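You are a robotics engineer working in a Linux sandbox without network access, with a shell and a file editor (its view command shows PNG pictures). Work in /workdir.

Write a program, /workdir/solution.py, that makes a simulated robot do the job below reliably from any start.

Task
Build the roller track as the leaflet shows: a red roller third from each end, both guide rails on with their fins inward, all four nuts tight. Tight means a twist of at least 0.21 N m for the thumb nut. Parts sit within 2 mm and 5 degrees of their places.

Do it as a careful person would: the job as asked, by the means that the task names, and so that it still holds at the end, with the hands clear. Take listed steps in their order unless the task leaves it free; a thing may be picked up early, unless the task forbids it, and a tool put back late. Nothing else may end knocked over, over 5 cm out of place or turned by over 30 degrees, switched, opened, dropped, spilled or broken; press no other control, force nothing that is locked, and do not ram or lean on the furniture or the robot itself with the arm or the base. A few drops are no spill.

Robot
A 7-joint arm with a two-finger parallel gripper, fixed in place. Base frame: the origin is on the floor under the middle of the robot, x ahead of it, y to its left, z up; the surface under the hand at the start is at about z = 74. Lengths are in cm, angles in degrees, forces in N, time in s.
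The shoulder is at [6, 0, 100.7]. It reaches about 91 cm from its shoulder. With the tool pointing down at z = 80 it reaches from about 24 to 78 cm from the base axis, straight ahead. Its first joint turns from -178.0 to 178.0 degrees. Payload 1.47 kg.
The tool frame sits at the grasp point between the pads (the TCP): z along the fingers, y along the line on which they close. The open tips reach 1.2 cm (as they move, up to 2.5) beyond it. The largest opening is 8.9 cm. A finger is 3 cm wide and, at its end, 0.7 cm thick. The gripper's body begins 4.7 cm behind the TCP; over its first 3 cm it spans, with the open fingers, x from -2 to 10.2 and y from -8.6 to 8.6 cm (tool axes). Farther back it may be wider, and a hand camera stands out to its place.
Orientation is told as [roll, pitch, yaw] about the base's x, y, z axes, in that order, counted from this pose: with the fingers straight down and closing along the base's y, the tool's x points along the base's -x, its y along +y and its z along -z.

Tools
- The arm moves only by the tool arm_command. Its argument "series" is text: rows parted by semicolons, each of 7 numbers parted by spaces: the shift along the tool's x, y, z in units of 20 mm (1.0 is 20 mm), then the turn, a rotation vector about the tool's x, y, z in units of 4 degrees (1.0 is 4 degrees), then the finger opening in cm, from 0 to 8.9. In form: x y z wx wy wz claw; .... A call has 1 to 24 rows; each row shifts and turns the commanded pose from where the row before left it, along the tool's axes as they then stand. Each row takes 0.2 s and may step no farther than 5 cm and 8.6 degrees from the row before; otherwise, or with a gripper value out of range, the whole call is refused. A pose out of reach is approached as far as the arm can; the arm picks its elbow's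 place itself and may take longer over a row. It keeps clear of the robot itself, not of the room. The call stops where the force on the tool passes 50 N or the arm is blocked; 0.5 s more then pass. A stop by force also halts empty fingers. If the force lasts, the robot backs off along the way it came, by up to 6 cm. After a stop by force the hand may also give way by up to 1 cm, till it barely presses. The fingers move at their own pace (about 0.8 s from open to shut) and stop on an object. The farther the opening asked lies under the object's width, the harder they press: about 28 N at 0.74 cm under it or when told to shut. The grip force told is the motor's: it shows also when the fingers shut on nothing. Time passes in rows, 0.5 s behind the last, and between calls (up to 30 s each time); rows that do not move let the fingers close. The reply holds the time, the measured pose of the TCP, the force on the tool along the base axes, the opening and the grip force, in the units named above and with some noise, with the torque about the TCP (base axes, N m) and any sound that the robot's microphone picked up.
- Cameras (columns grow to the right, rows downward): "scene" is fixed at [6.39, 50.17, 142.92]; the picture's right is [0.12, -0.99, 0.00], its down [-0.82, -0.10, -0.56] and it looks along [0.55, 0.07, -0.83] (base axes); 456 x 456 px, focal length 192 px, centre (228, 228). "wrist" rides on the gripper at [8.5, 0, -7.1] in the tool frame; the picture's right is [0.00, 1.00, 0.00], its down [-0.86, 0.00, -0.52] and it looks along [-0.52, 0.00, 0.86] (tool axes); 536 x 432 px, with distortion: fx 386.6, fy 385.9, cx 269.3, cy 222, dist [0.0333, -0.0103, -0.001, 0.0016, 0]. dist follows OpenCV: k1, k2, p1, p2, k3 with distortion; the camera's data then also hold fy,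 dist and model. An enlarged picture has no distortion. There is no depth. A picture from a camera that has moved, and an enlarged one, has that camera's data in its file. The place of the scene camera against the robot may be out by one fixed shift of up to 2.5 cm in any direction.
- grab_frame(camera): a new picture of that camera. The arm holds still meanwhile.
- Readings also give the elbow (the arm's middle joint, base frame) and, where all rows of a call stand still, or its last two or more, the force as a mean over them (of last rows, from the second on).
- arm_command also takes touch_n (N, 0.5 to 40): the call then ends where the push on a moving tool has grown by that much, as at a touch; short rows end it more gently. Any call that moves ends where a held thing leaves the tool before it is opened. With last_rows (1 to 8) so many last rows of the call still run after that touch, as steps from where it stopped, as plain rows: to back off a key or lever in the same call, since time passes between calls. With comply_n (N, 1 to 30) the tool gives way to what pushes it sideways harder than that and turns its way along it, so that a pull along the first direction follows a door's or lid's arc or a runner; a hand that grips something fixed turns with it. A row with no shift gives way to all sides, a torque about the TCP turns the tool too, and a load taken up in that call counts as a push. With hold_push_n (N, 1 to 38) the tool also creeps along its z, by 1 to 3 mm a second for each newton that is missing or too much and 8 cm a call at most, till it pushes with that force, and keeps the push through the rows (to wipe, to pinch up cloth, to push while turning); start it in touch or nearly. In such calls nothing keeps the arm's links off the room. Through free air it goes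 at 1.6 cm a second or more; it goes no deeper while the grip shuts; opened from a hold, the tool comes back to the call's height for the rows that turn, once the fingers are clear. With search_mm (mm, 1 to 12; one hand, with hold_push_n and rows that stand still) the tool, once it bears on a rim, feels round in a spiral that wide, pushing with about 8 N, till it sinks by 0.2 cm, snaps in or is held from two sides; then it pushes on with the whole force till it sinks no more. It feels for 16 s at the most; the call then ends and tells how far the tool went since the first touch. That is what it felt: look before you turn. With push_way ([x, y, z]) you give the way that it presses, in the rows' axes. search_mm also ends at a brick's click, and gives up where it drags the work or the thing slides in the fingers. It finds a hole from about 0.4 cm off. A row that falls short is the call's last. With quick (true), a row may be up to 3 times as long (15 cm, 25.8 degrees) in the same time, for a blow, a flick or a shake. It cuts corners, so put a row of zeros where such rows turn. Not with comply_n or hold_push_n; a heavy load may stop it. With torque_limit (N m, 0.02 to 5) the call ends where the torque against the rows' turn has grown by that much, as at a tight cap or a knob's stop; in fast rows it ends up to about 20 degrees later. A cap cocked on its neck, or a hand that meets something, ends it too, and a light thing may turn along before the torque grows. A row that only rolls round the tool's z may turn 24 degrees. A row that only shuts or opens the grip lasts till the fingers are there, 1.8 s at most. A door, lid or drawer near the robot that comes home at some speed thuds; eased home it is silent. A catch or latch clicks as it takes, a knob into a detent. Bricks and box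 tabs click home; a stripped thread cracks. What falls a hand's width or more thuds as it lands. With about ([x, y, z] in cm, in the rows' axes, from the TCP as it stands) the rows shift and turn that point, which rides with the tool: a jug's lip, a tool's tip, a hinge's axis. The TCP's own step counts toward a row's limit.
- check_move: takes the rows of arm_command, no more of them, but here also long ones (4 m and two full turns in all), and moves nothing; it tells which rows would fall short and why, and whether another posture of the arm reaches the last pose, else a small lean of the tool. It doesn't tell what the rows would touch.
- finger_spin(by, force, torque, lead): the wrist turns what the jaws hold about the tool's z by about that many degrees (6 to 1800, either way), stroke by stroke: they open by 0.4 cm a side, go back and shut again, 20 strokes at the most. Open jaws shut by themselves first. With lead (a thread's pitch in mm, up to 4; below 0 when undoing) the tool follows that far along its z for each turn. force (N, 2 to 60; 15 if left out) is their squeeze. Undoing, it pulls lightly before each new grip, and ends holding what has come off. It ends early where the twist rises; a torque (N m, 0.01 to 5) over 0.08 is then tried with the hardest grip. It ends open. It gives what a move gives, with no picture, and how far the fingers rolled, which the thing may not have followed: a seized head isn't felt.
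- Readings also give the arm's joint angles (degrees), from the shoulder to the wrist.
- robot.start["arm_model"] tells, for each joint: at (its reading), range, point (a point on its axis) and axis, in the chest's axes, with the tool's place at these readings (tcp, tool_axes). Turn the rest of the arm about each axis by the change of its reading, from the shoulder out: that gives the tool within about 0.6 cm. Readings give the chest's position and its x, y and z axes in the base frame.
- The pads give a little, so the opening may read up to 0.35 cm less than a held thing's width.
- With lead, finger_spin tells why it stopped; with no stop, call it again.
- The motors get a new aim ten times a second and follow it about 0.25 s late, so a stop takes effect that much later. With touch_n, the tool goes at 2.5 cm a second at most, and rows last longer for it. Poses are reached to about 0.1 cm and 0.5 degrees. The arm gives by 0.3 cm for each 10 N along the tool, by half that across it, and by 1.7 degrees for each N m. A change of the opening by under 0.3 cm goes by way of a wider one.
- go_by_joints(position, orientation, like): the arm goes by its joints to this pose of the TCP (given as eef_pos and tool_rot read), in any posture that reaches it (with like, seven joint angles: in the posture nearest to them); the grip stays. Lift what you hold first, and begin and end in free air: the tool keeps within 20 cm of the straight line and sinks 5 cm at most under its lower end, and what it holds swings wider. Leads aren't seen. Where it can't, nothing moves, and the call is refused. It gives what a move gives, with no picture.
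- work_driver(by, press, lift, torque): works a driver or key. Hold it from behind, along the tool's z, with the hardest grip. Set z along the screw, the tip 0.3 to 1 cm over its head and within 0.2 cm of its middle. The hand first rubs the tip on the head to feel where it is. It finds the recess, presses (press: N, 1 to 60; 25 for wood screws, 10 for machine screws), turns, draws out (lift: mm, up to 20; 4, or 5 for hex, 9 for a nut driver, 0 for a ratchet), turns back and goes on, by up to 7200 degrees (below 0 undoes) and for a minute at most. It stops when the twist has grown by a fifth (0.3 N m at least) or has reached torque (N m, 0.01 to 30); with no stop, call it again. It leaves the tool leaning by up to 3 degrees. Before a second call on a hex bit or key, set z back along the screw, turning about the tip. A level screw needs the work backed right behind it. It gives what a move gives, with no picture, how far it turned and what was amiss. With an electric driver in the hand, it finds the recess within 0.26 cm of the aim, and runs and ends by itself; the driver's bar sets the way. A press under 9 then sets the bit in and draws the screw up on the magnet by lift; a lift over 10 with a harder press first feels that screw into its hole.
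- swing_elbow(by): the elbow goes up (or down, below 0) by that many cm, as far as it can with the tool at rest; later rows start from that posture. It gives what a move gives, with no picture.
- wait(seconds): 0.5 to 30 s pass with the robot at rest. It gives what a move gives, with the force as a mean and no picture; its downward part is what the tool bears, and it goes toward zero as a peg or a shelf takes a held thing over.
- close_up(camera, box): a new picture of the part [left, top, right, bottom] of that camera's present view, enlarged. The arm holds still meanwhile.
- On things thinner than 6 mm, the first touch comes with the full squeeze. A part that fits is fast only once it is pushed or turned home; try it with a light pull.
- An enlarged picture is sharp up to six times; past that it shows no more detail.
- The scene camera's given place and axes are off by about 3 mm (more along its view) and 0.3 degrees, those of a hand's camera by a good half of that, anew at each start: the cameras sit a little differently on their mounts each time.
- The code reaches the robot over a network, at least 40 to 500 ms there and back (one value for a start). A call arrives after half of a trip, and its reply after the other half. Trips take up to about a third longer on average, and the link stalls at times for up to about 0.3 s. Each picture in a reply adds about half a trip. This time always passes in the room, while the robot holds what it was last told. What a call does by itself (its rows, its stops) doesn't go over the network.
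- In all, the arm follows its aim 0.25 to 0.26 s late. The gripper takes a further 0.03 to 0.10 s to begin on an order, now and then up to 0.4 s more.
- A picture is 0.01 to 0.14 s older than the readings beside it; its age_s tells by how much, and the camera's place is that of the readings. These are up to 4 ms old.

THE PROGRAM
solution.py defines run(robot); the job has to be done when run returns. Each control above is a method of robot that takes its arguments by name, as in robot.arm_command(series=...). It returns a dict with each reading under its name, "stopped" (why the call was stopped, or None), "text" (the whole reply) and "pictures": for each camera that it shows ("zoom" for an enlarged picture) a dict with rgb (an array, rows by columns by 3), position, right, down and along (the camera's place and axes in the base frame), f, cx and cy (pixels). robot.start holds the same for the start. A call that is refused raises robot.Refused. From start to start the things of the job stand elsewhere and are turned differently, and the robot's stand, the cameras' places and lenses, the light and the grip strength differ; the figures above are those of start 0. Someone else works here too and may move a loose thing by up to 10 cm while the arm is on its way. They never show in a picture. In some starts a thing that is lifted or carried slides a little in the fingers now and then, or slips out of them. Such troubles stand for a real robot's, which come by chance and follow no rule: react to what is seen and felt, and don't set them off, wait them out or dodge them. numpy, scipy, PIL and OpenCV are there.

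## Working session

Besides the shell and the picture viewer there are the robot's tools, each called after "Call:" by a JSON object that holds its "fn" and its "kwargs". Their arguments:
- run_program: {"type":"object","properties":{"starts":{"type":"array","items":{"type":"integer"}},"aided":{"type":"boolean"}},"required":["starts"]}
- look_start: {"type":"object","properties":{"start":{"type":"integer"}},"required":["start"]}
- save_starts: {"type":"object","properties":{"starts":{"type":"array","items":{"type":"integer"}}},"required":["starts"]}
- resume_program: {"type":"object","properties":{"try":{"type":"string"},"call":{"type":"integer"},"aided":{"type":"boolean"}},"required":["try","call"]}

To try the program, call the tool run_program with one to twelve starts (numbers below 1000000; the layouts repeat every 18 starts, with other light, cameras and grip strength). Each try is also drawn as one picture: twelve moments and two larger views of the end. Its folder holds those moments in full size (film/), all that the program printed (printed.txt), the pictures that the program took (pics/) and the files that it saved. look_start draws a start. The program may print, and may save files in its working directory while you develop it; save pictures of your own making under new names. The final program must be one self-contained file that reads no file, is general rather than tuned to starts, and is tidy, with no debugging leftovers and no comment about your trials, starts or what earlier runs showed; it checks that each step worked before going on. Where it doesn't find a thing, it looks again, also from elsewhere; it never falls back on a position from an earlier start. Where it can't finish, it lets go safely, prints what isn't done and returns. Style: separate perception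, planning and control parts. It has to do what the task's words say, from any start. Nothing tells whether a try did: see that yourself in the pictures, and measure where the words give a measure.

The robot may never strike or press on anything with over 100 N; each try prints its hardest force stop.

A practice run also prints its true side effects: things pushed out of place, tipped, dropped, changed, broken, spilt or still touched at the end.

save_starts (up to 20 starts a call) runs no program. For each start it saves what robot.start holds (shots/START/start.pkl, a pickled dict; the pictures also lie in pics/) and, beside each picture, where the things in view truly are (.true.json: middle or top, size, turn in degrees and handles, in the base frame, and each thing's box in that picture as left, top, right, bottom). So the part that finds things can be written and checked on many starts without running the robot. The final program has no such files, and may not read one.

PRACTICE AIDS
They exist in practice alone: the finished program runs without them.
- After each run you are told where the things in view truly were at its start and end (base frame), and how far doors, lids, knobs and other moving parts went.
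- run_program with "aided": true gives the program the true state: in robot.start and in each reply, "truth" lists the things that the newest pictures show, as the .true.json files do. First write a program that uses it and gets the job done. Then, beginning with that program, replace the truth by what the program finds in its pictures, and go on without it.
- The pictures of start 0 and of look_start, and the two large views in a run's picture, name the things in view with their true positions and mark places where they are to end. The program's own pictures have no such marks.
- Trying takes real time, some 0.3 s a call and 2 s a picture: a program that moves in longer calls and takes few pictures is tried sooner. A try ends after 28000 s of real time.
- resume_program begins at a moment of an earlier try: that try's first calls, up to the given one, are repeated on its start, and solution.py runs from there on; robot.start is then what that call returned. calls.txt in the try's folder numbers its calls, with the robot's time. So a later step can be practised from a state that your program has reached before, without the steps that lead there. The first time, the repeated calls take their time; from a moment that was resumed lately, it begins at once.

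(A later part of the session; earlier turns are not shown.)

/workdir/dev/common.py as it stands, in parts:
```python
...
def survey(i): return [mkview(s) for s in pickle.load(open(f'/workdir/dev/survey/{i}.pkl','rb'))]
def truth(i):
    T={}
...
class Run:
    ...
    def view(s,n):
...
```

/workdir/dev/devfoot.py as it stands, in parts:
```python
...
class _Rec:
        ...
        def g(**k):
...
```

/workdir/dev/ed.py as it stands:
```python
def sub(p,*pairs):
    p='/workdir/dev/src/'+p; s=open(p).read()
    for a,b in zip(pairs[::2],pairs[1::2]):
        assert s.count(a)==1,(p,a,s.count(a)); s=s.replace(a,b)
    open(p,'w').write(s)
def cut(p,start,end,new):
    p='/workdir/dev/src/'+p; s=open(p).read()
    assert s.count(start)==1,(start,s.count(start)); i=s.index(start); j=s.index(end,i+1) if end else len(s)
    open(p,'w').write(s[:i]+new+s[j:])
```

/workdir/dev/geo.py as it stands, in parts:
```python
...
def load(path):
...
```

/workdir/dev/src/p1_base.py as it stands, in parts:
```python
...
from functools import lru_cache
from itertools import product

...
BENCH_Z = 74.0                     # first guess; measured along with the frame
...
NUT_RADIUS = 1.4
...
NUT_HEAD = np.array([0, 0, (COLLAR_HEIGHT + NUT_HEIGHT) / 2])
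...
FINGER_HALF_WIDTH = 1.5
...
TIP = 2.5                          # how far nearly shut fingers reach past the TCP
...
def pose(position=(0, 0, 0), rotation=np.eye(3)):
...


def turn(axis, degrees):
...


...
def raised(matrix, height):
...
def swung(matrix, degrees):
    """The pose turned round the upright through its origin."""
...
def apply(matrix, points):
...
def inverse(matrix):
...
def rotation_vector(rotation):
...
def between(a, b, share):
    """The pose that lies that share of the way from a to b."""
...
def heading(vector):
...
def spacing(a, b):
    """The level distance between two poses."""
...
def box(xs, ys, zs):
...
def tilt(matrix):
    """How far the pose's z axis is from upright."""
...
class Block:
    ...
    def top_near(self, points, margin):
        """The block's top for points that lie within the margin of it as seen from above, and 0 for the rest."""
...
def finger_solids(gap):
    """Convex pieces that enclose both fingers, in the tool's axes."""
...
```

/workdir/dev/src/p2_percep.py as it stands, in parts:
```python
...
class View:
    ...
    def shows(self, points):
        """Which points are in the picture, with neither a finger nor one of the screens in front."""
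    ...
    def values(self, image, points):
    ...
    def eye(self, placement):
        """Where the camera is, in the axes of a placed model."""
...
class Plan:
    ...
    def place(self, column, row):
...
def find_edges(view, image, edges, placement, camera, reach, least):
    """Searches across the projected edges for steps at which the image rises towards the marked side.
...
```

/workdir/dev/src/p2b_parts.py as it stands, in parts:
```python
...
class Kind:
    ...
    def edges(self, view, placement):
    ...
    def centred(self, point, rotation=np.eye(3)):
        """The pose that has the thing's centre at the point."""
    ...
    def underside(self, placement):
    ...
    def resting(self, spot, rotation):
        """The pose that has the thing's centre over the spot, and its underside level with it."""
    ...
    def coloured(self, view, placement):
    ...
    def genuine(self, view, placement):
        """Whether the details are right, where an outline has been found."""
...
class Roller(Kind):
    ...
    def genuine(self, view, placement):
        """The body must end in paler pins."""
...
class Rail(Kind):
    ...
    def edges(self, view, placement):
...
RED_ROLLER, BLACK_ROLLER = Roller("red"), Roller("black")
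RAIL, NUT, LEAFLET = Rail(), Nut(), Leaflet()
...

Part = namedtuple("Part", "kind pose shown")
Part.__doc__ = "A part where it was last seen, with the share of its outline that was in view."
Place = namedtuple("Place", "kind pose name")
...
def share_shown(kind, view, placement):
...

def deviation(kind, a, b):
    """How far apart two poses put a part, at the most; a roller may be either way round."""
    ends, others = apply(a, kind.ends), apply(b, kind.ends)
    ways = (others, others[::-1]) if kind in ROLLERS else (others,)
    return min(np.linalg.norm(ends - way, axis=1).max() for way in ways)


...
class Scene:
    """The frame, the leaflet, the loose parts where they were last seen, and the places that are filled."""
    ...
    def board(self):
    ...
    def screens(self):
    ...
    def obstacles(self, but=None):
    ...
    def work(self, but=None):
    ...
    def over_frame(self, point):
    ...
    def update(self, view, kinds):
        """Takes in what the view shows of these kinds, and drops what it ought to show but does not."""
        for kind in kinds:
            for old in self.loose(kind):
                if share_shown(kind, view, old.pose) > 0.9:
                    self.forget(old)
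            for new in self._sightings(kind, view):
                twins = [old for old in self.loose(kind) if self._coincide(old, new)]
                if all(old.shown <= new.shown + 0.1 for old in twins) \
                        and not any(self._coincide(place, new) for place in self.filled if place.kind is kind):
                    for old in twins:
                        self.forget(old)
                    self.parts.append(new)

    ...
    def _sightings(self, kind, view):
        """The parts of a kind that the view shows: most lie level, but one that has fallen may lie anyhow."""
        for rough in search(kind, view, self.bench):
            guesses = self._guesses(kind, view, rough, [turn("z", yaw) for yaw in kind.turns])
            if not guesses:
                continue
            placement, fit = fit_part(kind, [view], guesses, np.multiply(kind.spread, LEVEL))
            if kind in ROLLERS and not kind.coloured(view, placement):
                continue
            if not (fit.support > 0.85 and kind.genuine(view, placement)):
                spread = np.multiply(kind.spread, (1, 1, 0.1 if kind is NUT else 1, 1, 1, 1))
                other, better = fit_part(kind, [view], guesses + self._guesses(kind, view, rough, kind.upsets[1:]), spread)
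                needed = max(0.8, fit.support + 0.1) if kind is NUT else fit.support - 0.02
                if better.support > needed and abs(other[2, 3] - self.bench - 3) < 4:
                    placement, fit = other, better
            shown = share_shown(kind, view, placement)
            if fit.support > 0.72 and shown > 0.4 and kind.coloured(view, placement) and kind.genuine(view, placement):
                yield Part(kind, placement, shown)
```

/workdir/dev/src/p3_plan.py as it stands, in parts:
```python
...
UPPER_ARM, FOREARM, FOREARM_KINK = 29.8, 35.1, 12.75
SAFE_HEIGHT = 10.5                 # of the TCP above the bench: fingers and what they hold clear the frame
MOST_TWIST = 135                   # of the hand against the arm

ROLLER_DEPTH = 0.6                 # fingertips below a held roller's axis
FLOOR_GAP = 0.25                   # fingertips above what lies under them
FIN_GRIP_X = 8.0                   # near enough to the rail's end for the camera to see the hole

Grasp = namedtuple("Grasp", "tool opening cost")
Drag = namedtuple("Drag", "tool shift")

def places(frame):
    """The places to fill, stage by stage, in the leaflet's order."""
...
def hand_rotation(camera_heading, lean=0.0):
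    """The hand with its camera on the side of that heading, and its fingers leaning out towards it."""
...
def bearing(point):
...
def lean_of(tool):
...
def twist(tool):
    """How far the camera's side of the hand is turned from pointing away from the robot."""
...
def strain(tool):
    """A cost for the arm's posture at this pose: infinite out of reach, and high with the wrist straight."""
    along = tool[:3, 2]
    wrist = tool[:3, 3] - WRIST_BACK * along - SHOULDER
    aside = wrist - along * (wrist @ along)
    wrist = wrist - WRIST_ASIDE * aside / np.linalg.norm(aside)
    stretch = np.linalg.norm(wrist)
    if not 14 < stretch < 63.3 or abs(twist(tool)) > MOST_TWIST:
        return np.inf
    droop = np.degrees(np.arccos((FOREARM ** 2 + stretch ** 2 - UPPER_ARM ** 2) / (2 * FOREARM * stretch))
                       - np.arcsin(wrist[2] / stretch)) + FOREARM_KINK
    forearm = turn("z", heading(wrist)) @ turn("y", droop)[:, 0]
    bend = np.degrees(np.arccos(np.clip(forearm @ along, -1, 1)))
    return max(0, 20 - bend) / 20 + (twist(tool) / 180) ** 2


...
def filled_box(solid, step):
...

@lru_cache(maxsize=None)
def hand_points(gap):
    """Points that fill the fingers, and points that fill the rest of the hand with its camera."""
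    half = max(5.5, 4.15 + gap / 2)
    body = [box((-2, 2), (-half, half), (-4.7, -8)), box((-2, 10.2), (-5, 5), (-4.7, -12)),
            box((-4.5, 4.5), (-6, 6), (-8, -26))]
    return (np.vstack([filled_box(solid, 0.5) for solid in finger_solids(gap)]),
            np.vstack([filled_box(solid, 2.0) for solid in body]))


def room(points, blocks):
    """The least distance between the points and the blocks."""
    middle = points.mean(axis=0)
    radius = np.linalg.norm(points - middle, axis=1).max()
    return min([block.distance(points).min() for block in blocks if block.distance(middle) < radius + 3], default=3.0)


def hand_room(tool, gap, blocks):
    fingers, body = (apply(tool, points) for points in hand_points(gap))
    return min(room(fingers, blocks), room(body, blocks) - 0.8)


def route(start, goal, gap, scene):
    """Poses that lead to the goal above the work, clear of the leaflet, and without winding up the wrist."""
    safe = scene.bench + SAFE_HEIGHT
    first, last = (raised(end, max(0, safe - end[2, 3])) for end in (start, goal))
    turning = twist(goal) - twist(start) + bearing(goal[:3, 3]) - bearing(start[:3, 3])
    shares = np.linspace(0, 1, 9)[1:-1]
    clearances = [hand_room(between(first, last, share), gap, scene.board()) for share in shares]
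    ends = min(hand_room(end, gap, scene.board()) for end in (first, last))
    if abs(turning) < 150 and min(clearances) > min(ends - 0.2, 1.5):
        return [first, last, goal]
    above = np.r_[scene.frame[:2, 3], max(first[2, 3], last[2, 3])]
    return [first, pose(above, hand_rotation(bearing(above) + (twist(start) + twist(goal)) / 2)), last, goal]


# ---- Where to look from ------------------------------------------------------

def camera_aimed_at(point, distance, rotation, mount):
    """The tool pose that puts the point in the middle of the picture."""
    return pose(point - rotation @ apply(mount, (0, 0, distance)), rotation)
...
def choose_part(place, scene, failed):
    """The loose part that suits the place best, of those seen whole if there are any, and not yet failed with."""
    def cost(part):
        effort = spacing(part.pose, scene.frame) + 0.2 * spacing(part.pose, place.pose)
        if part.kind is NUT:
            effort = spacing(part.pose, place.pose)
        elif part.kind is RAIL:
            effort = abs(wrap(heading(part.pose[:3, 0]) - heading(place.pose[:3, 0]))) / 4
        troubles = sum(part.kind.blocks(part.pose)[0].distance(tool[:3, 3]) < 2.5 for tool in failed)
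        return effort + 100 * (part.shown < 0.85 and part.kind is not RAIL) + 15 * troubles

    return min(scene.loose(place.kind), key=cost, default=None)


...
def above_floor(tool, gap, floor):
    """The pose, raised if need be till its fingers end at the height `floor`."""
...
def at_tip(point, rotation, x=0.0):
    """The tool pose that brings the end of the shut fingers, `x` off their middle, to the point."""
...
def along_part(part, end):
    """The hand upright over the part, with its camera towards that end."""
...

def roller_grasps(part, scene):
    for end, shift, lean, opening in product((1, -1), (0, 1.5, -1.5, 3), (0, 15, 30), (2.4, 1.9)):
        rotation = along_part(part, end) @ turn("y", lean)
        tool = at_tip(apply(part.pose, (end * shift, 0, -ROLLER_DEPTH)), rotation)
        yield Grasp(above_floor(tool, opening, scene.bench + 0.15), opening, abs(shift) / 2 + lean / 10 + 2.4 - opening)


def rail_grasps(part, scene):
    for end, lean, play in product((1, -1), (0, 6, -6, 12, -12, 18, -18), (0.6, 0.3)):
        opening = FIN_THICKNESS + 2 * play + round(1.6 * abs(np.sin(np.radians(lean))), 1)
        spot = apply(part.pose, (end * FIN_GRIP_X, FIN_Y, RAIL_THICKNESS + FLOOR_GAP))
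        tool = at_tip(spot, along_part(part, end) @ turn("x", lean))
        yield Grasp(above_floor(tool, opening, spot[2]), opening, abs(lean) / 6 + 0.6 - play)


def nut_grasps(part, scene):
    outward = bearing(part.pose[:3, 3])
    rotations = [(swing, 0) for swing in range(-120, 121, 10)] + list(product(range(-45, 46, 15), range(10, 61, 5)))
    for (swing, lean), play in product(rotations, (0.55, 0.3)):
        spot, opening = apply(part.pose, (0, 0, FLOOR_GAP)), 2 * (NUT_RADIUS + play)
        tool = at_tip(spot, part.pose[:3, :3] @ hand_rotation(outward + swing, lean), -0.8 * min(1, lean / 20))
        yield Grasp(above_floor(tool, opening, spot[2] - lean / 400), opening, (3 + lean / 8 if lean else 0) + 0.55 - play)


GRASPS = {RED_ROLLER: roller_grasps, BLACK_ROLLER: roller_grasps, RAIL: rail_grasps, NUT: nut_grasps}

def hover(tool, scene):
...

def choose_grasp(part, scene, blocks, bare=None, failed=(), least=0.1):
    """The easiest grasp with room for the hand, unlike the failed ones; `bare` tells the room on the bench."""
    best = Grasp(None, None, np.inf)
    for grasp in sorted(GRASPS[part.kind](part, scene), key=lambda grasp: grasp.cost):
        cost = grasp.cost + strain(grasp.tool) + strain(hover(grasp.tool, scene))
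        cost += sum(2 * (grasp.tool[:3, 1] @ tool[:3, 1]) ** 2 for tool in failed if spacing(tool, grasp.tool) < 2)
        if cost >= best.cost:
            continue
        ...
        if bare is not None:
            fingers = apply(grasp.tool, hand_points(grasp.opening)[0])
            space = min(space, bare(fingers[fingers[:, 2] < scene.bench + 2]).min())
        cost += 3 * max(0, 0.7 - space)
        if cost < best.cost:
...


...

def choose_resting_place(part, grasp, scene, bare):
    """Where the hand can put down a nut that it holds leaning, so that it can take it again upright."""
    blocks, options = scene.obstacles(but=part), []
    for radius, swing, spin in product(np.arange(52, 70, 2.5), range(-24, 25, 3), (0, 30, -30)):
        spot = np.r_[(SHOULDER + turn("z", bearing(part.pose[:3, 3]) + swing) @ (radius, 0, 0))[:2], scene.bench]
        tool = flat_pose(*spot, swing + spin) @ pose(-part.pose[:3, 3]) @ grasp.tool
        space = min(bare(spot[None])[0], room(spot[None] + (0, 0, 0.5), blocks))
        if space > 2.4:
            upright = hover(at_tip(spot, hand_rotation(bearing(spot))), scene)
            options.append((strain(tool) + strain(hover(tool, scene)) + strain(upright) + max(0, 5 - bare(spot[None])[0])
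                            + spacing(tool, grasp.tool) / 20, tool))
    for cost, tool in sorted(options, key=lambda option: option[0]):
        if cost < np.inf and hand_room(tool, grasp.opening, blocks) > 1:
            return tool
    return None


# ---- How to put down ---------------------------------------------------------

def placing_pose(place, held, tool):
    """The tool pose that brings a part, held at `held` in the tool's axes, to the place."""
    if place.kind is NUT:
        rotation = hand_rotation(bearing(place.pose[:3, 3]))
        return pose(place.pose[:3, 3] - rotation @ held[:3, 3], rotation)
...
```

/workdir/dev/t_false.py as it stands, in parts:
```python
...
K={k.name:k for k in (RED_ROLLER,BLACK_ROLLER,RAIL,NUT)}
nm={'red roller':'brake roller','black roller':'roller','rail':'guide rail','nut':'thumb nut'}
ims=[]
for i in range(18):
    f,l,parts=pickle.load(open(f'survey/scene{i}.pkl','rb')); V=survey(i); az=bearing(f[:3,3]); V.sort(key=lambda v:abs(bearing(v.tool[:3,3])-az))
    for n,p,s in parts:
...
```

View /workdir/dev/v.png

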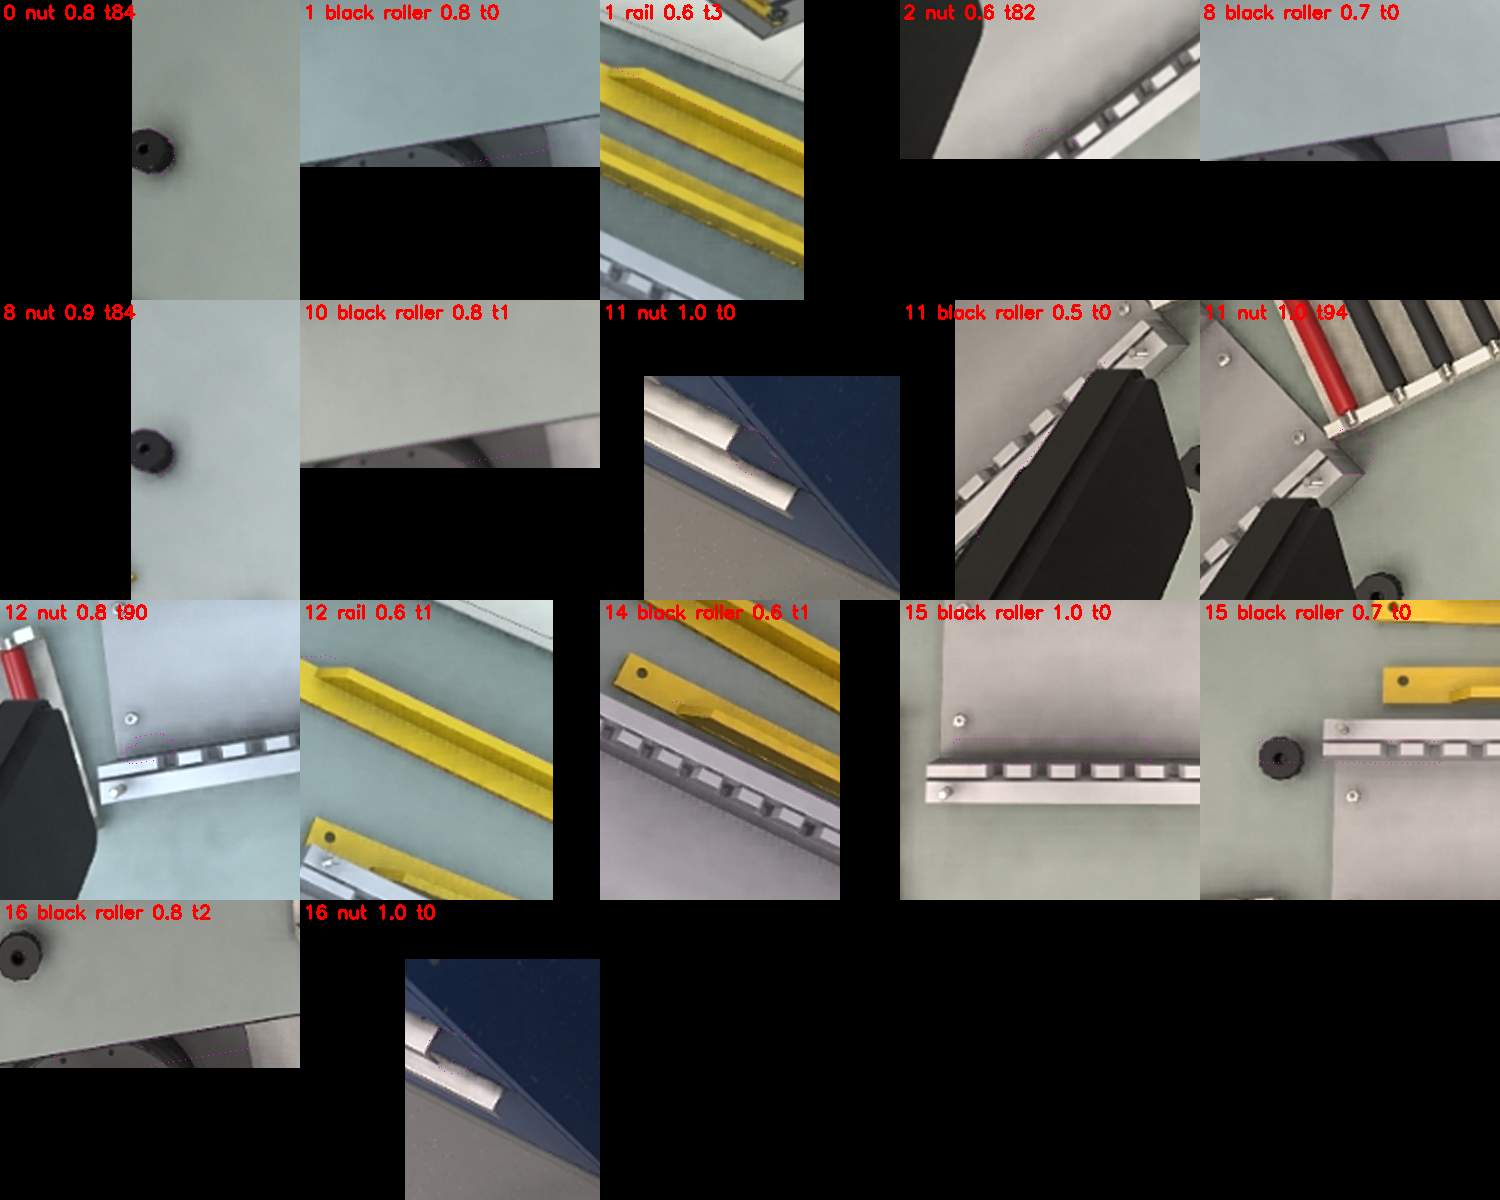

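```bash
cd /workdir/dev; cat > t_stat.py <<'E'
from common import *
nm={'red roller':'brake roller','black roller':'roller','rail':'guide rail','nut':'thumb nut'}
rows=[]
for i in eval(sys.argv[1]):
    f,l,parts=pickle.load(open(f'survey/scene{i}.pkl','rb')); V=survey(i); az=bearing(f[:3,3]); V.sort(key=lambda v:abs(bearing(v.tool[:3,3])-az))
    S=Scene(f); S.leaflet=l
    for v in V[:3]:
        v.screens=S.screens()
        for k in (BLACK_ROLLER,NUT):
            T=np.array([t['centre'] for t in truth(i) if t['name']==nm[k.name]])
            for p in S._sightings(k,v):
                c=apply(p.pose,k.centre); ok=np.linalg.norm(T[:,:2]-c[:2],axis=1).min()<1.5
                pts=apply(p.pose,k.body); pts=pts[v.shows(pts)]; rgb=v.values(v.rgb,pts); g=rgb[:,1]/v.light
                w=find_edges(v,k.image(v),k.edges(v,p.pose),p.pose,v.camera,2,0.1)
                rows.append((k.name,ok,np.median(g),np.percentile(g,75),np.median((rgb[:,2]+12)/(rgb[:,0]+12)),len(w[0])/max(w[4],1),p.shown))
pickle.dump(rows,open(f'st{sys.argv[2]}.pkl','wb'))
E
python3 t_stat.py 'range(0,18,2)' 0 & python3 t_stat.py 'range(1,18,2)' 1; wait; python3 - <<'E'
import pickle,numpy as np
np.set_printoptions(suppress=True,precision=2,linewidth=200)
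R=pickle.load(open('/workdir/dev/st0.pkl','rb'))+pickle.load(open('/workdir/dev/st1.pkl','rb'))
for k in ('black roller','nut'):
    A=np.array([r[2:] for r in R if r[0]==k and r[1]]); print(k,len(A)); print(np.percentile(A,[0,2,50,98,100],axis=0))
    print(np.array([r[2:] for r in R if r[0]==k and not r[1]]))
E
```

```text
black roller 198
[[0.29 0.34 0.9  0.82 0.47]
 [0.32 0.37 0.91 0.95 0.58]
 [0.38 0.41 1.04 0.99 1.  ]
 [0.43 0.45 1.16 1.   1.  ]
 [0.44 0.46 1.17 1.   1.  ]]
[[0.46 0.49 1.04 0.88 0.66]
 [0.49 0.51 0.96 0.74 0.77]
 [0.48 0.52 0.5  0.88 0.55]
 [0.46 0.48 0.96 0.76 0.77]
 [0.46 0.5  1.12 0.76 0.75]
 [0.37 0.4  1.04 0.84 0.77]
 [0.37 0.4  0.92 0.79 0.93]
 [0.27 0.27 0.87 0.92 0.5 ]
 [0.47 0.55 0.91 0.41 1.  ]
 [0.51 0.59 0.92 0.42 0.7 ]]
nut 115
[[0.21 0.21 0.89 1.   0.79]
 [0.23 0.23 0.9  1.   0.8 ]
 [0.29 0.3  1.02 1.   1.  ]
 [0.46 0.46 1.13 1.   1.  ]
 [0.53 0.54 1.14 1.   1.  ]]
[[0.53 0.59 0.94 0.26 0.58]
 [0.4  0.44 0.95 0.79 1.  ]
 [0.55 0.57 1.14 0.36 0.82]
 [0.48 0.5  1.33 0.5  1.  ]
 [0.32 0.36 1.12 0.82 0.79]
 [0.41 0.45 1.08 0.8  1.  ]
 [0.42 0.43 1.28 0.55 1.  ]
 [0.46 0.51 0.9  0.65 1.  ]]
```

```bash
cd /workdir/dev; cat > t1.py <<'E'
exec(open('ed.py').read())
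sub('p2b_parts.py',
'''Part = namedtuple("Part", "kind pose shown")
Part.__doc__ = "A part where it was last seen, with the share of its outline that was in view."''',
'''Part = namedtuple("Part", "kind pose sureness")
Part.__doc__ = "A part where it was last seen, with the share of its outline that showed sharply."''',
'''def deviation(kind, a, b):''','''def sharpness(kind, view, placement):
    """The share of the outline in view that stands out strongly, as a shadow's does not."""
    points, *_, shown = find_edges(view, kind.image(view), kind.edges(view, placement), placement, view.camera, 2.5,
                                   0.7 * kind.contrast)
    return len(points) / max(shown, 1)


def deviation(kind, a, b):''',
'''        """Takes in what the view shows of these kinds, and drops what it ought to show but does not."""
''','''        """Takes in what the view shows of these kinds, and drops what it ought to show but does not."""
        self.parts = [part for part in self.parts if part.kind in kinds]
''',
'old.shown <= new.shown + 0.1','old.sureness <= new.sureness + 0.1',
'''                needed = max(0.8, fit.support + 0.1) if kind is NUT else fit.support - 0.02
                if better.support > needed and''','''                needed = max(0.8, fit.support + 0.1) if kind is NUT else fit.support - 0.02
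                if better.support > needed and''',
'''            shown = share_shown(kind, view, placement)
            if fit.support > 0.72 and shown > 0.4 and kind.coloured(view, placement) and kind.genuine(view, placement):
                yield Part(kind, placement, shown)
''','''            shown, sharp = share_shown(kind, view, placement), sharpness(kind, view, placement)
            if fit.support > 0.7 and sharp > 0.6 and shown > (0.9 if tilt(placement) > 20 else 0.4) \\
                    and kind.coloured(view, placement) and kind.genuine(view, placement):
                yield Part(kind, placement, shown * sharp)
''')

# ---------------- planning
sub('p3_plan.py',
'''SAFE_HEIGHT = 10.5                 # of the TCP above the bench: fingers and what they hold clear the frame
''','''SAFE_HEIGHT = 10.5                 # of the TCP above the bench, at which the fingers clear all the work
CLUTTER_HEIGHT = 2.4               # of rests and loose parts
LEANS = range(-20, 61, 5)          # of the hand at the bench; beyond these the camera or the wrist would touch
''',
'''Grasp = namedtuple("Grasp", "tool opening cost")
''','''Grasp = namedtuple("Grasp", "tool opening cost release", defaults=[None])
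Grasp.__doc__ = "How to take a part; `release` is the hand's lean to put it down with, if it cannot go on to its place."
''',
'''    if not 14 < stretch < 63.3 or abs(twist(tool)) > MOST_TWIST:
        return np.inf
''','''    hanging = lean_of(tool) > 52 and abs(twist(tool)) < 28 and tool[2, 3] < BENCH_Z + SAFE_HEIGHT
    if not 14 < stretch < 63.3 or abs(twist(tool)) > MOST_TWIST or hanging:
        return np.inf
''',
'''    """A cost for the arm's posture at this pose: infinite out of reach, and high with the wrist straight."""''',
'''    """A cost for the arm's posture: high with the wrist straight, infinite out of reach or with the wrist too low."""''',
'''def route(start, goal, gap, scene):''','''def turning(start, goal):
    """How far the hand turns round the upright between two poses, by the way that does not wind up the wrist."""
    return twist(goal) - twist(start) + bearing(goal[:3, 3]) - bearing(start[:3, 3])


def route(start, goal, gap, scene):''',
'''    turning = twist(goal) - twist(start) + bearing(goal[:3, 3]) - bearing(start[:3, 3])
    shares''','''    shares''',
'abs(turning) < 150','abs(turning(start, goal)) < 150',
'''# ---- Where to look from''','''def level_path(start, goal, corners):
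    """Poses, a short step apart, that lead by way of the corners from one pose to above the other."""
    spots = np.array([start[:3, 3], *corners, goal[:3, 3]])
    runs = np.cumsum(np.r_[0, np.linalg.norm(np.diff(spots[:, :2], axis=0), axis=1) + 1e-6])
    spin = turning(start, goal)
    unturned = swung(goal, -spin)
    angle = abs(spin) + np.linalg.norm(rotation_vector(start[:3, :3].T @ unturned[:3, :3]))
    return [pose([np.interp(share * runs[-1], runs, spots[:, axis]) for axis in (0, 1)] + [start[2, 3]],
                 swung(between(start, unturned, share), share * spin)[:3, :3])
            for share in np.linspace(0, 1, int(max(runs[-1] / 2, angle / 5)) + 2)]


def carrying_route(start, goal, kind, held, scene):
    """Poses that take a part to above the goal, low over what lies under it, and a nut round the rollers."""
    corners = apply(scene.frame, box((-19, 19), (-11.5, 11.5), (0,)))
    detours = [[], [scene.frame[:3, 3]]]
    if kind is NUT:
        detours += [[corner] for corner in corners] + list(permutations(corners, 2))
    needed = min(1.7, *(hand_room(hover(end, scene), kind.width, scene.board()) for end in (start, goal))) - 0.4

    def cost(path):
        exposure = sum(scene.over_frame(tool[:3, 3]) for tool in path) if kind is NUT else 0
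        tight = min(hand_room(raised(tool, 3), kind.width, scene.board()) for tool in path[1::2]) < needed
        return len(path) + 3 * exposure + 1000 * tight

    path = min((level_path(start, goal, detour) for detour in detours), key=cost)
    points = np.vstack([apply(held, filled_box(np.vstack(kind.solids + kind.covers), 1.0)),
                        *(filled_box(solid, 1.0) for solid in finger_solids(kind.width)), hand_points(kind.width)[1]])
    blocks, lifts = scene.work(), []
    for tool in path:
        placed = apply(tool, points)
        placed = placed[placed[:, 2] < placed[:, 2].min() + 6]
        tops = np.max([block.top_near(placed, 1.5) for block in blocks], axis=0).clip(scene.bench + CLUTTER_HEIGHT)
        lifts.append(np.max(tops + kind.headroom - placed[:, 2]))
    return [raised(tool, max(lifts[max(0, index - 1):index + 2])) for index, tool in enumerate(path)]


# ---- Where to look from''',
'''    """The loose part that suits the place best, of those seen whole if there are any, and not yet failed with."""''',
'''    """The loose part that suits the place best, is surely seen and has given no trouble yet."""''',
'''effort + 100 * (part.shown < 0.85 and part.kind is not RAIL) + 15 * troubles''',
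'''effort + (40 if part.kind is RAIL else 100) * (1 - part.sureness) + 15 * troubles''')
cut('p3_plan.py','def roller_grasps(','def rail_grasps','''def roller_grasps(part, scene):
    for end, shift, lean, opening, depth in product((1, -1), (0, 1.5, -1.5, 3, -3), (0, 15, 30), (2.4, 1.9), (0.6, 0.3)):
        rotation = along_part(part, end) @ turn("y", lean)
        tool = at_tip(apply(part.pose, (end * shift, 0, -depth)), rotation)
        cost = abs(shift) / 2 + lean / 10 + (2.4 - opening) + 5 * (0.6 - depth)
        yield Grasp(above_floor(tool, opening, scene.bench + 0.15), opening, cost)


''')
cut('p3_plan.py','def nut_grasps(','GRASPS =','''@lru_cache(maxsize=None)
def nut_pinch(*states):
    """Where in the tool's axes to have a nut's head, and how far inside the pads that is.

    The states are pairs of the hand's lean and the nut's slant, at which the fingers must clear what the nut rests on.
    """
    xs, depths = np.linspace(-FINGER_HALF_WIDTH, FINGER_HALF_WIDTH, 61), []
    for lean, slant in states:
        height = -NUT.underside(NUT.centred(np.zeros(3), turn("y", slant))) - (FLOOR_GAP if slant == lean == 0 else 0.16)
        corner = (FINGER_HALF_WIDTH + np.sign(lean) * xs) * abs(np.sin(np.radians(lean)))
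        depths.append((height - corner) / np.cos(np.radians(lean)))
    depths = np.min(depths, axis=0)
    holds = np.minimum(depths, FINGER_HALF_WIDTH - np.abs(xs))
    best = np.argmax(holds - 0.01 * np.abs(xs))
    return np.array([xs[best], 0, TIP - depths[best]]), holds[best]


def nut_moves(slant, sense):
    """Leans at which to take and to release a nut, with the slant that this leaves and a cost.

    Leaning the hand farther out turns the nut towards upright if `sense` is 1, and away from it if that is -1.  An
    upside-down nut goes on its edge first.  A nut that is let go nearly upright or on edge falls the rest of the way.
    """
    for lean, (goal, slack) in product(LEANS, ((0, 20), (90, 10), (180, 0))):
        release = int(np.clip(lean + sense * (slant - goal), LEANS[0], LEANS[-1]))
        left = slant - sense * (release - lean)
        if goal < slant + 45 and abs(left - goal) <= slack:
            yield lean, release, left, 3 + goal / 6 + (abs(lean) + abs(release)) / 16 + abs(left - goal) / 8


def nut_grasps(part, scene):
    middle, slant = apply(part.pose, NUT_HEAD), int(round(tilt(part.pose)))
    if slant % 180:
        ways = [(heading(part.pose[:3, 2]), 1), (heading(part.pose[:3, 2]) + 180, -1)]
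    else:
        ways = [(bearing(middle) + swing, -1) for swing in range(-120, 121, 10)]
    for way, sense in ways:
        for lean, release, left, cost in nut_moves(slant, sense):
            head, hold = nut_pinch((lean, slant), (release, left))
            rotation = hand_rotation(way, lean)
            if slant == lean == 0:
                cost, release = 0, None
            for play in (0.55, 0.3) * int(hold > 0.1):
                yield Grasp(pose(middle - rotation @ head, rotation), 2 * (NUT_RADIUS + play),
                            cost + (0.55 - play) + 4 * max(0, 0.5 - hold), release)


''')
sub('p3_plan.py','''        cost = grasp.cost + strain(grasp.tool) + strain(hover(grasp.tool, scene))
''','''        if grasp.cost >= best.cost:
            break
        cost = grasp.cost + strain(grasp.tool) + strain(hover(grasp.tool, scene))
''','''            fingers = apply(grasp.tool, hand_points(grasp.opening)[0])
            space = min(space, bare(fingers[fingers[:, 2] < scene.bench + 2]).min())
''','''            space = min(space, bench_room(grasp.tool, grasp.opening, bare, scene))
''','''def choose_grasp(''','''def bench_room(tool, gap, bare, scene):
    """The room on the bench round the part of the fingers that is as low as loose things are."""
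    fingers = apply(tool, hand_points(gap)[0])
    return bare(fingers[fingers[:, 2] < max(scene.bench + 2, fingers[:, 2].min() + 0.1)]).min()


def choose_grasp(''')
cut('p3_plan.py','def choose_resting_place(','# ---- How to put down','''def choose_resting_place(part, grasp, scene, bare):
    """The pose in which to put a nut down beside the frame, so that the next grasp is an easier one."""
    blocks, held, options = scene.obstacles(but=part), inverse(grasp.tool) @ part.pose, []
    for spot in apply(scene.frame, box(range(-18, 19, 3), (-13, -12, 12, 13.5, 15), (0,))):
        space = min(bare(spot[None])[0], room(spot[None] + (0, 0, 0.5), blocks) + 1.5)
        for swing in range(-120, 121, 15) if space > 2.6 else ():
            placement = NUT.resting(spot, hand_rotation(bearing(spot) + swing, grasp.release) @ held[:3, :3])
            tool = placement @ inverse(held)
            options.append((strain(tool) + strain(hover(tool, scene)) + max(0, 4.5 - space) + spacing(tool, grasp.tool) / 20
                            + (apply(inverse(scene.frame), spot)[1] < 0), placement, tool))
    feasible = ((placement, tool) for cost, placement, tool in sorted(options, key=lambda option: option[0])
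                if cost < np.inf and hand_room(tool, grasp.opening, blocks) > 1
                and bench_room(tool, grasp.opening, bare, scene) > 0.7)
    for placement, _ in islice(feasible, 60):
        rotation = turn("z", heading(placement[:3, 2])) @ turn("y", 90 * round(tilt(placement) / 90))
        settled = NUT.resting(np.r_[apply(placement, NUT_HEAD)[:2], scene.bench], rotation)
        following = choose_grasp(part._replace(pose=settled), scene, blocks, least=0.7)
        if following is not None and following.cost < grasp.cost - 2:
            return placement
    return None


''')
sub('p1_base.py','from itertools import product','from itertools import islice, permutations, product')
sub('p3_plan.py','''ROLLER_DEPTH = 0.6                 # fingertips below a held roller's axis
''','')
E
python3 t1.py; cat > t2.py <<'E'
from common import *
K={k.name:k for k in (RED_ROLLER,BLACK_ROLLER,RAIL,NUT)}
for i in eval(sys.argv[1]):
    f,l,parts=pickle.load(open(f'survey/scene{i}.pkl','rb')); S=Scene(f); S.leaflet=l
    S.filled=sum(places(f)[:3],[])
    bare=lambda p: np.full(len(p),9.)
    for name,rot,xy in (('I',turn('y',180),(-17,-11)),('E',turn('z',20)@turn('y',90),(19,9)),('E2',turn('z',140)@turn('y',90),(-15,-12)),('T',turn('z',70)@turn('y',41),(22,12)),('Ufar',np.eye(3),(0,22))):
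        p=Part(NUT,NUT.resting(apply(f,(*xy,0)),rot),1); out=[]; t0=time.time()
        for _ in range(4):
            S.parts=[p]; g=choose_grasp(p,S,S.obstacles(but=p))
            if g is None: out.append('NOGRASP'); break
            if g.release is None: out.append('ok'); break
            pl=choose_resting_place(p,g,S,bare)
            if pl is None: out.append(f'NOSPOT c{g.cost:.1f}'); break
            held=inverse(g.tool)@p.pose; tool=pl@inverse(held)
            out.append(f'[c{g.cost:.1f} lean {lean_of(g.tool):.0f}>{g.release} tw{twist(g.tool):.0f}>{twist(tool):.0f} h{apply(held,NUT_HEAD).round(2)} at{apply(inverse(f),pl[:3,3])[:2].round()} t{tilt(pl):.0f}]')
            p=p._replace(pose=NUT.resting(np.r_[apply(pl,NUT_HEAD)[:2],74],turn('z',heading(pl[:3,2]))@turn('y',90*round(tilt(pl)/90))))
        print(i,name,*out,round(time.time()-t0,1),flush=True)
E
python3 t2.py '[0,2,7]'
```

```text
0 I [c25.5 lean 60>-20 tw-31>14 h[-1.3   0.    2.29] at[-19. -12.] t100] [c10.2 lean 50>-20 tw15>15 h[-0.3   0.    2.07] at[-18. -13.] t20] ok 0.4
0 E [c9.6 lean 15>60 tw-11>61 h[-0.75  0.    1.85] at[18. 13.] t15] ok 0.3
0 E2 [c10.8 lean 60>-20 tw-114>15 h[-0.3  -0.    2.17] at[-18. -13.] t10] ok 0.3
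0 T [c5.7 lean 10>31 tw40>30 h[-0.9   0.    1.93] at[18. 15.] t0] ok 0.2
0 Ufar [c5.8 lean 15>-15 tw-120>30 h[0.85 0.   1.85] at[-0. 14.] t0] ok 0.3
2 I [c25.6 lean 60>-20 tw-52>28 h[-1.3   0.    2.29] at[-19. -12.] t100] [c18.1 lean 0>0 tw30>45 h[ 0.   -0.    1.29] at[-19. -13.] t90] [c10.6 lean 20>60 tw-133>-62 h[-0.75 -0.    2.03] at[-15. -12.] t10] ok 0.7
2 E [c11.1 lean 20>60 tw45>76 h[-0.75 -0.    2.03] at[18. 12.] t10] ok 0.3
2 E2 [c10.2 lean 60>-20 tw-64>29 h[-0.3  -0.    2.17] at[-18. -13.] t10] ok 0.3
2 T [c6.1 lean 30>-11 tw-83>0 h[-0.2  -0.    2.02] at[18. 12.] t0] ok 0.2
2 Ufar ok 0.0
7 I [c25.5 lean 60>-20 tw-31>29 h[-1.3   0.    2.29] at[-19. -12.] t100] [c10.0 lean 60>-20 tw31>29 h[-0.3   0.    2.17] at[-18. -13.] t10] ok 0.4
7 E NOSPOT c18.3 0.7
7 E2 [c10.6 lean 60>-20 tw-99>29 h[-0.3  -0.    2.17] at[-18. -13.] t10] ok 0.2
7 T [c7.6 lean 15>56 tw47>-76 h[-0.95  0.    1.88] at[-15.  15.] t0] [c3.6 lean 5>5 tw-0>0 h[-0.75 -0.    1.76] at[-15.  14.] t0] ok 1.2
7 Ufar [c6.1 lean 25>25 tw10>15 h[-0.9 -0.   1.9] at[ 0. 15.] t0] [c3.6 lean 5>5 tw0>0 h[-0.75 -0.    1.76] at[ 0. 14.] t0] ok 0.7
```

```bash
cd /workdir/dev; cat > t1.py <<'E'
exec(open('ed.py').read())
cut('p3_plan.py','def choose_resting_place(','# ---- How to put down','''def easier(part, grasp, scene, blocks):
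    """Whether a nut that has been put down at its pose can be taken upright, or else more easily than by this grasp."""
    middle, slant = apply(part.pose, NUT_HEAD), 90 * round(tilt(part.pose) / 90)
    if slant == 0:
        beyond = middle + turn("z", bearing(middle)) @ (1.0, 0, -1)
        return strain(hover(at_tip(beyond, hand_rotation(bearing(middle))), scene)) < np.inf
    settled = NUT.resting(np.r_[middle[:2], scene.bench], turn("z", heading(part.pose[:3, 2])) @ turn("y", slant))
    following = choose_grasp(part._replace(pose=settled), scene, blocks, least=0.8)
    return following is not None and following.cost < min(grasp.cost - 2, slant / 6)


def choose_resting_place(part, grasp, scene, bare):
    """The pose in which to put a nut down beside the frame, so that the next grasp is an easier one."""
    blocks, held, options = scene.obstacles(but=part), inverse(grasp.tool) @ part.pose, []
    for x, y in product(range(-18, 19, 3), (-12, 12, 13.5, 15)):
        spot = apply(scene.frame, (x, y, 0))
        space = min(bare(spot[None])[0], room(spot[None] + (0, 0, 0.5), blocks) + 1.5)
        for swing in range(-120, 121, 15) if space > 2.6 else ():
            placement = NUT.resting(spot, hand_rotation(bearing(spot) + swing, grasp.release) @ held[:3, :3])
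            tool = placement @ inverse(held)
            cost = strain(tool) + strain(hover(tool, scene)) + max(0, 4.5 - space) + spacing(tool, grasp.tool) / 20
            options.append((cost + (y < 0), placement, tool))
    for cost, placement, tool in sorted(options, key=lambda option: option[0]):
        if cost < np.inf and hand_room(tool, grasp.opening, blocks) > 1 and bench_room(tool, grasp.opening, bare, scene) > 0.7 \\
                and easier(part._replace(pose=placement), grasp, scene, blocks):
            return placement
    return None


''')
sub('p1_base.py','islice, ','')
E
python3 t1.py; sed -i 's/slant \/ 6)$/slant \/ 6)/' src/p3_plan.py; python3 t2.py '[0,2,7,14]'
```

```text
0 I [c25.5 lean 60>-20 tw-31>29 h[-1.3   0.    2.29] at[-19. -12.] t100] [c10.0 lean 60>-20 tw31>44 h[-0.3  -0.    2.17] at[-18. -12.] t10] ok 0.4
0 E [c9.6 lean 15>60 tw-11>61 h[-0.75  0.    1.85] at[18. 13.] t15] ok 0.2
0 E2 [c10.8 lean 60>-20 tw-114>44 h[-0.3  -0.    2.17] at[-18. -12.] t10] ok 0.2
0 T [c5.7 lean 10>31 tw40>30 h[-0.9   0.    1.93] at[18. 15.] t0] ok 0.2
0 Ufar [c5.8 lean 15>-15 tw-120>30 h[0.85 0.   1.85] at[-0. 14.] t0] ok 0.3
2 I [c25.6 lean 60>-20 tw-52>-58 h[-1.3   0.    2.29] at[-17.  13.] t100] [c10.2 lean 60>-20 tw-62>59 h[-0.3  -0.    2.17] at[-18.  12.] t10] ok 1.0
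2 E [c11.1 lean 20>60 tw45>76 h[-0.75 -0.    2.03] at[18. 12.] t10] ok 0.2
2 E2 [c10.2 lean 60>-20 tw-64>44 h[-0.3  -0.    2.17] at[-18. -12.] t10] ok 0.2
2 T [c6.1 lean 30>-11 tw-83>0 h[-0.2  -0.    2.02] at[18. 12.] t0] ok 0.2
2 Ufar ok 0.0
7 I [c25.5 lean 60>-20 tw-31>43 h[-1.3   0.    2.29] at[-19. -12.] t100] [c10.1 lean 60>-20 tw47>59 h[-0.3   0.    2.17] at[-18. -12.] t10] ok 0.3
7 E [c18.3 lean 0>0 tw-4>30 h[0.   0.   1.29] at[ 18. -13.] t90] [c9.6 lean 15>60 tw29>31 h[-0.75  0.    1.85] at[ 18. -12.] t15] ok 1.3
7 E2 [c10.6 lean 60>-20 tw-99>59 h[-0.3  -0.    2.17] at[-18. -12.] t10] ok 0.2
7 T [c7.6 lean 15>56 tw47>31 h[-0.95  0.    1.88] at[ 18. -12.] t0] ok 0.8
7 Ufar [c6.1 lean 25>25 tw10>15 h[-0.9 -0.   1.9] at[-3. 14.] t0] ok 0.3
14 I [c25.5 lean 60>-20 tw-31>29 h[-1.3   0.    2.29] at[-19. -11.] t100] [c10.0 lean 60>-20 tw31>44 h[-0.3  -0.    2.17] at[-18. -12.] t10] ok 0.3
14 E [c18.3 lean 0>0 tw-12>-90 h[-0.    0.    1.29] at[14. 14.] t90] [c10.1 lean 15>60 tw-89>76 h[-0.75 -0.    1.85] at[18. 12.] t15] ok 0.8
14 E2 [c10.7 lean 60>-20 tw-111>44 h[-0.3  -0.    2.17] at[-18. -12.] t10] ok 0.2
14 T [c6.3 lean 5>46 tw39>76 h[-0.95  0.    1.92] at[18. 12.] t0] ok 0.2
14 Ufar [c6.1 lean 25>25 tw-10>-15 h[-0.9  0.   1.9] at[-0. 14.] t0] ok 0.3
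```

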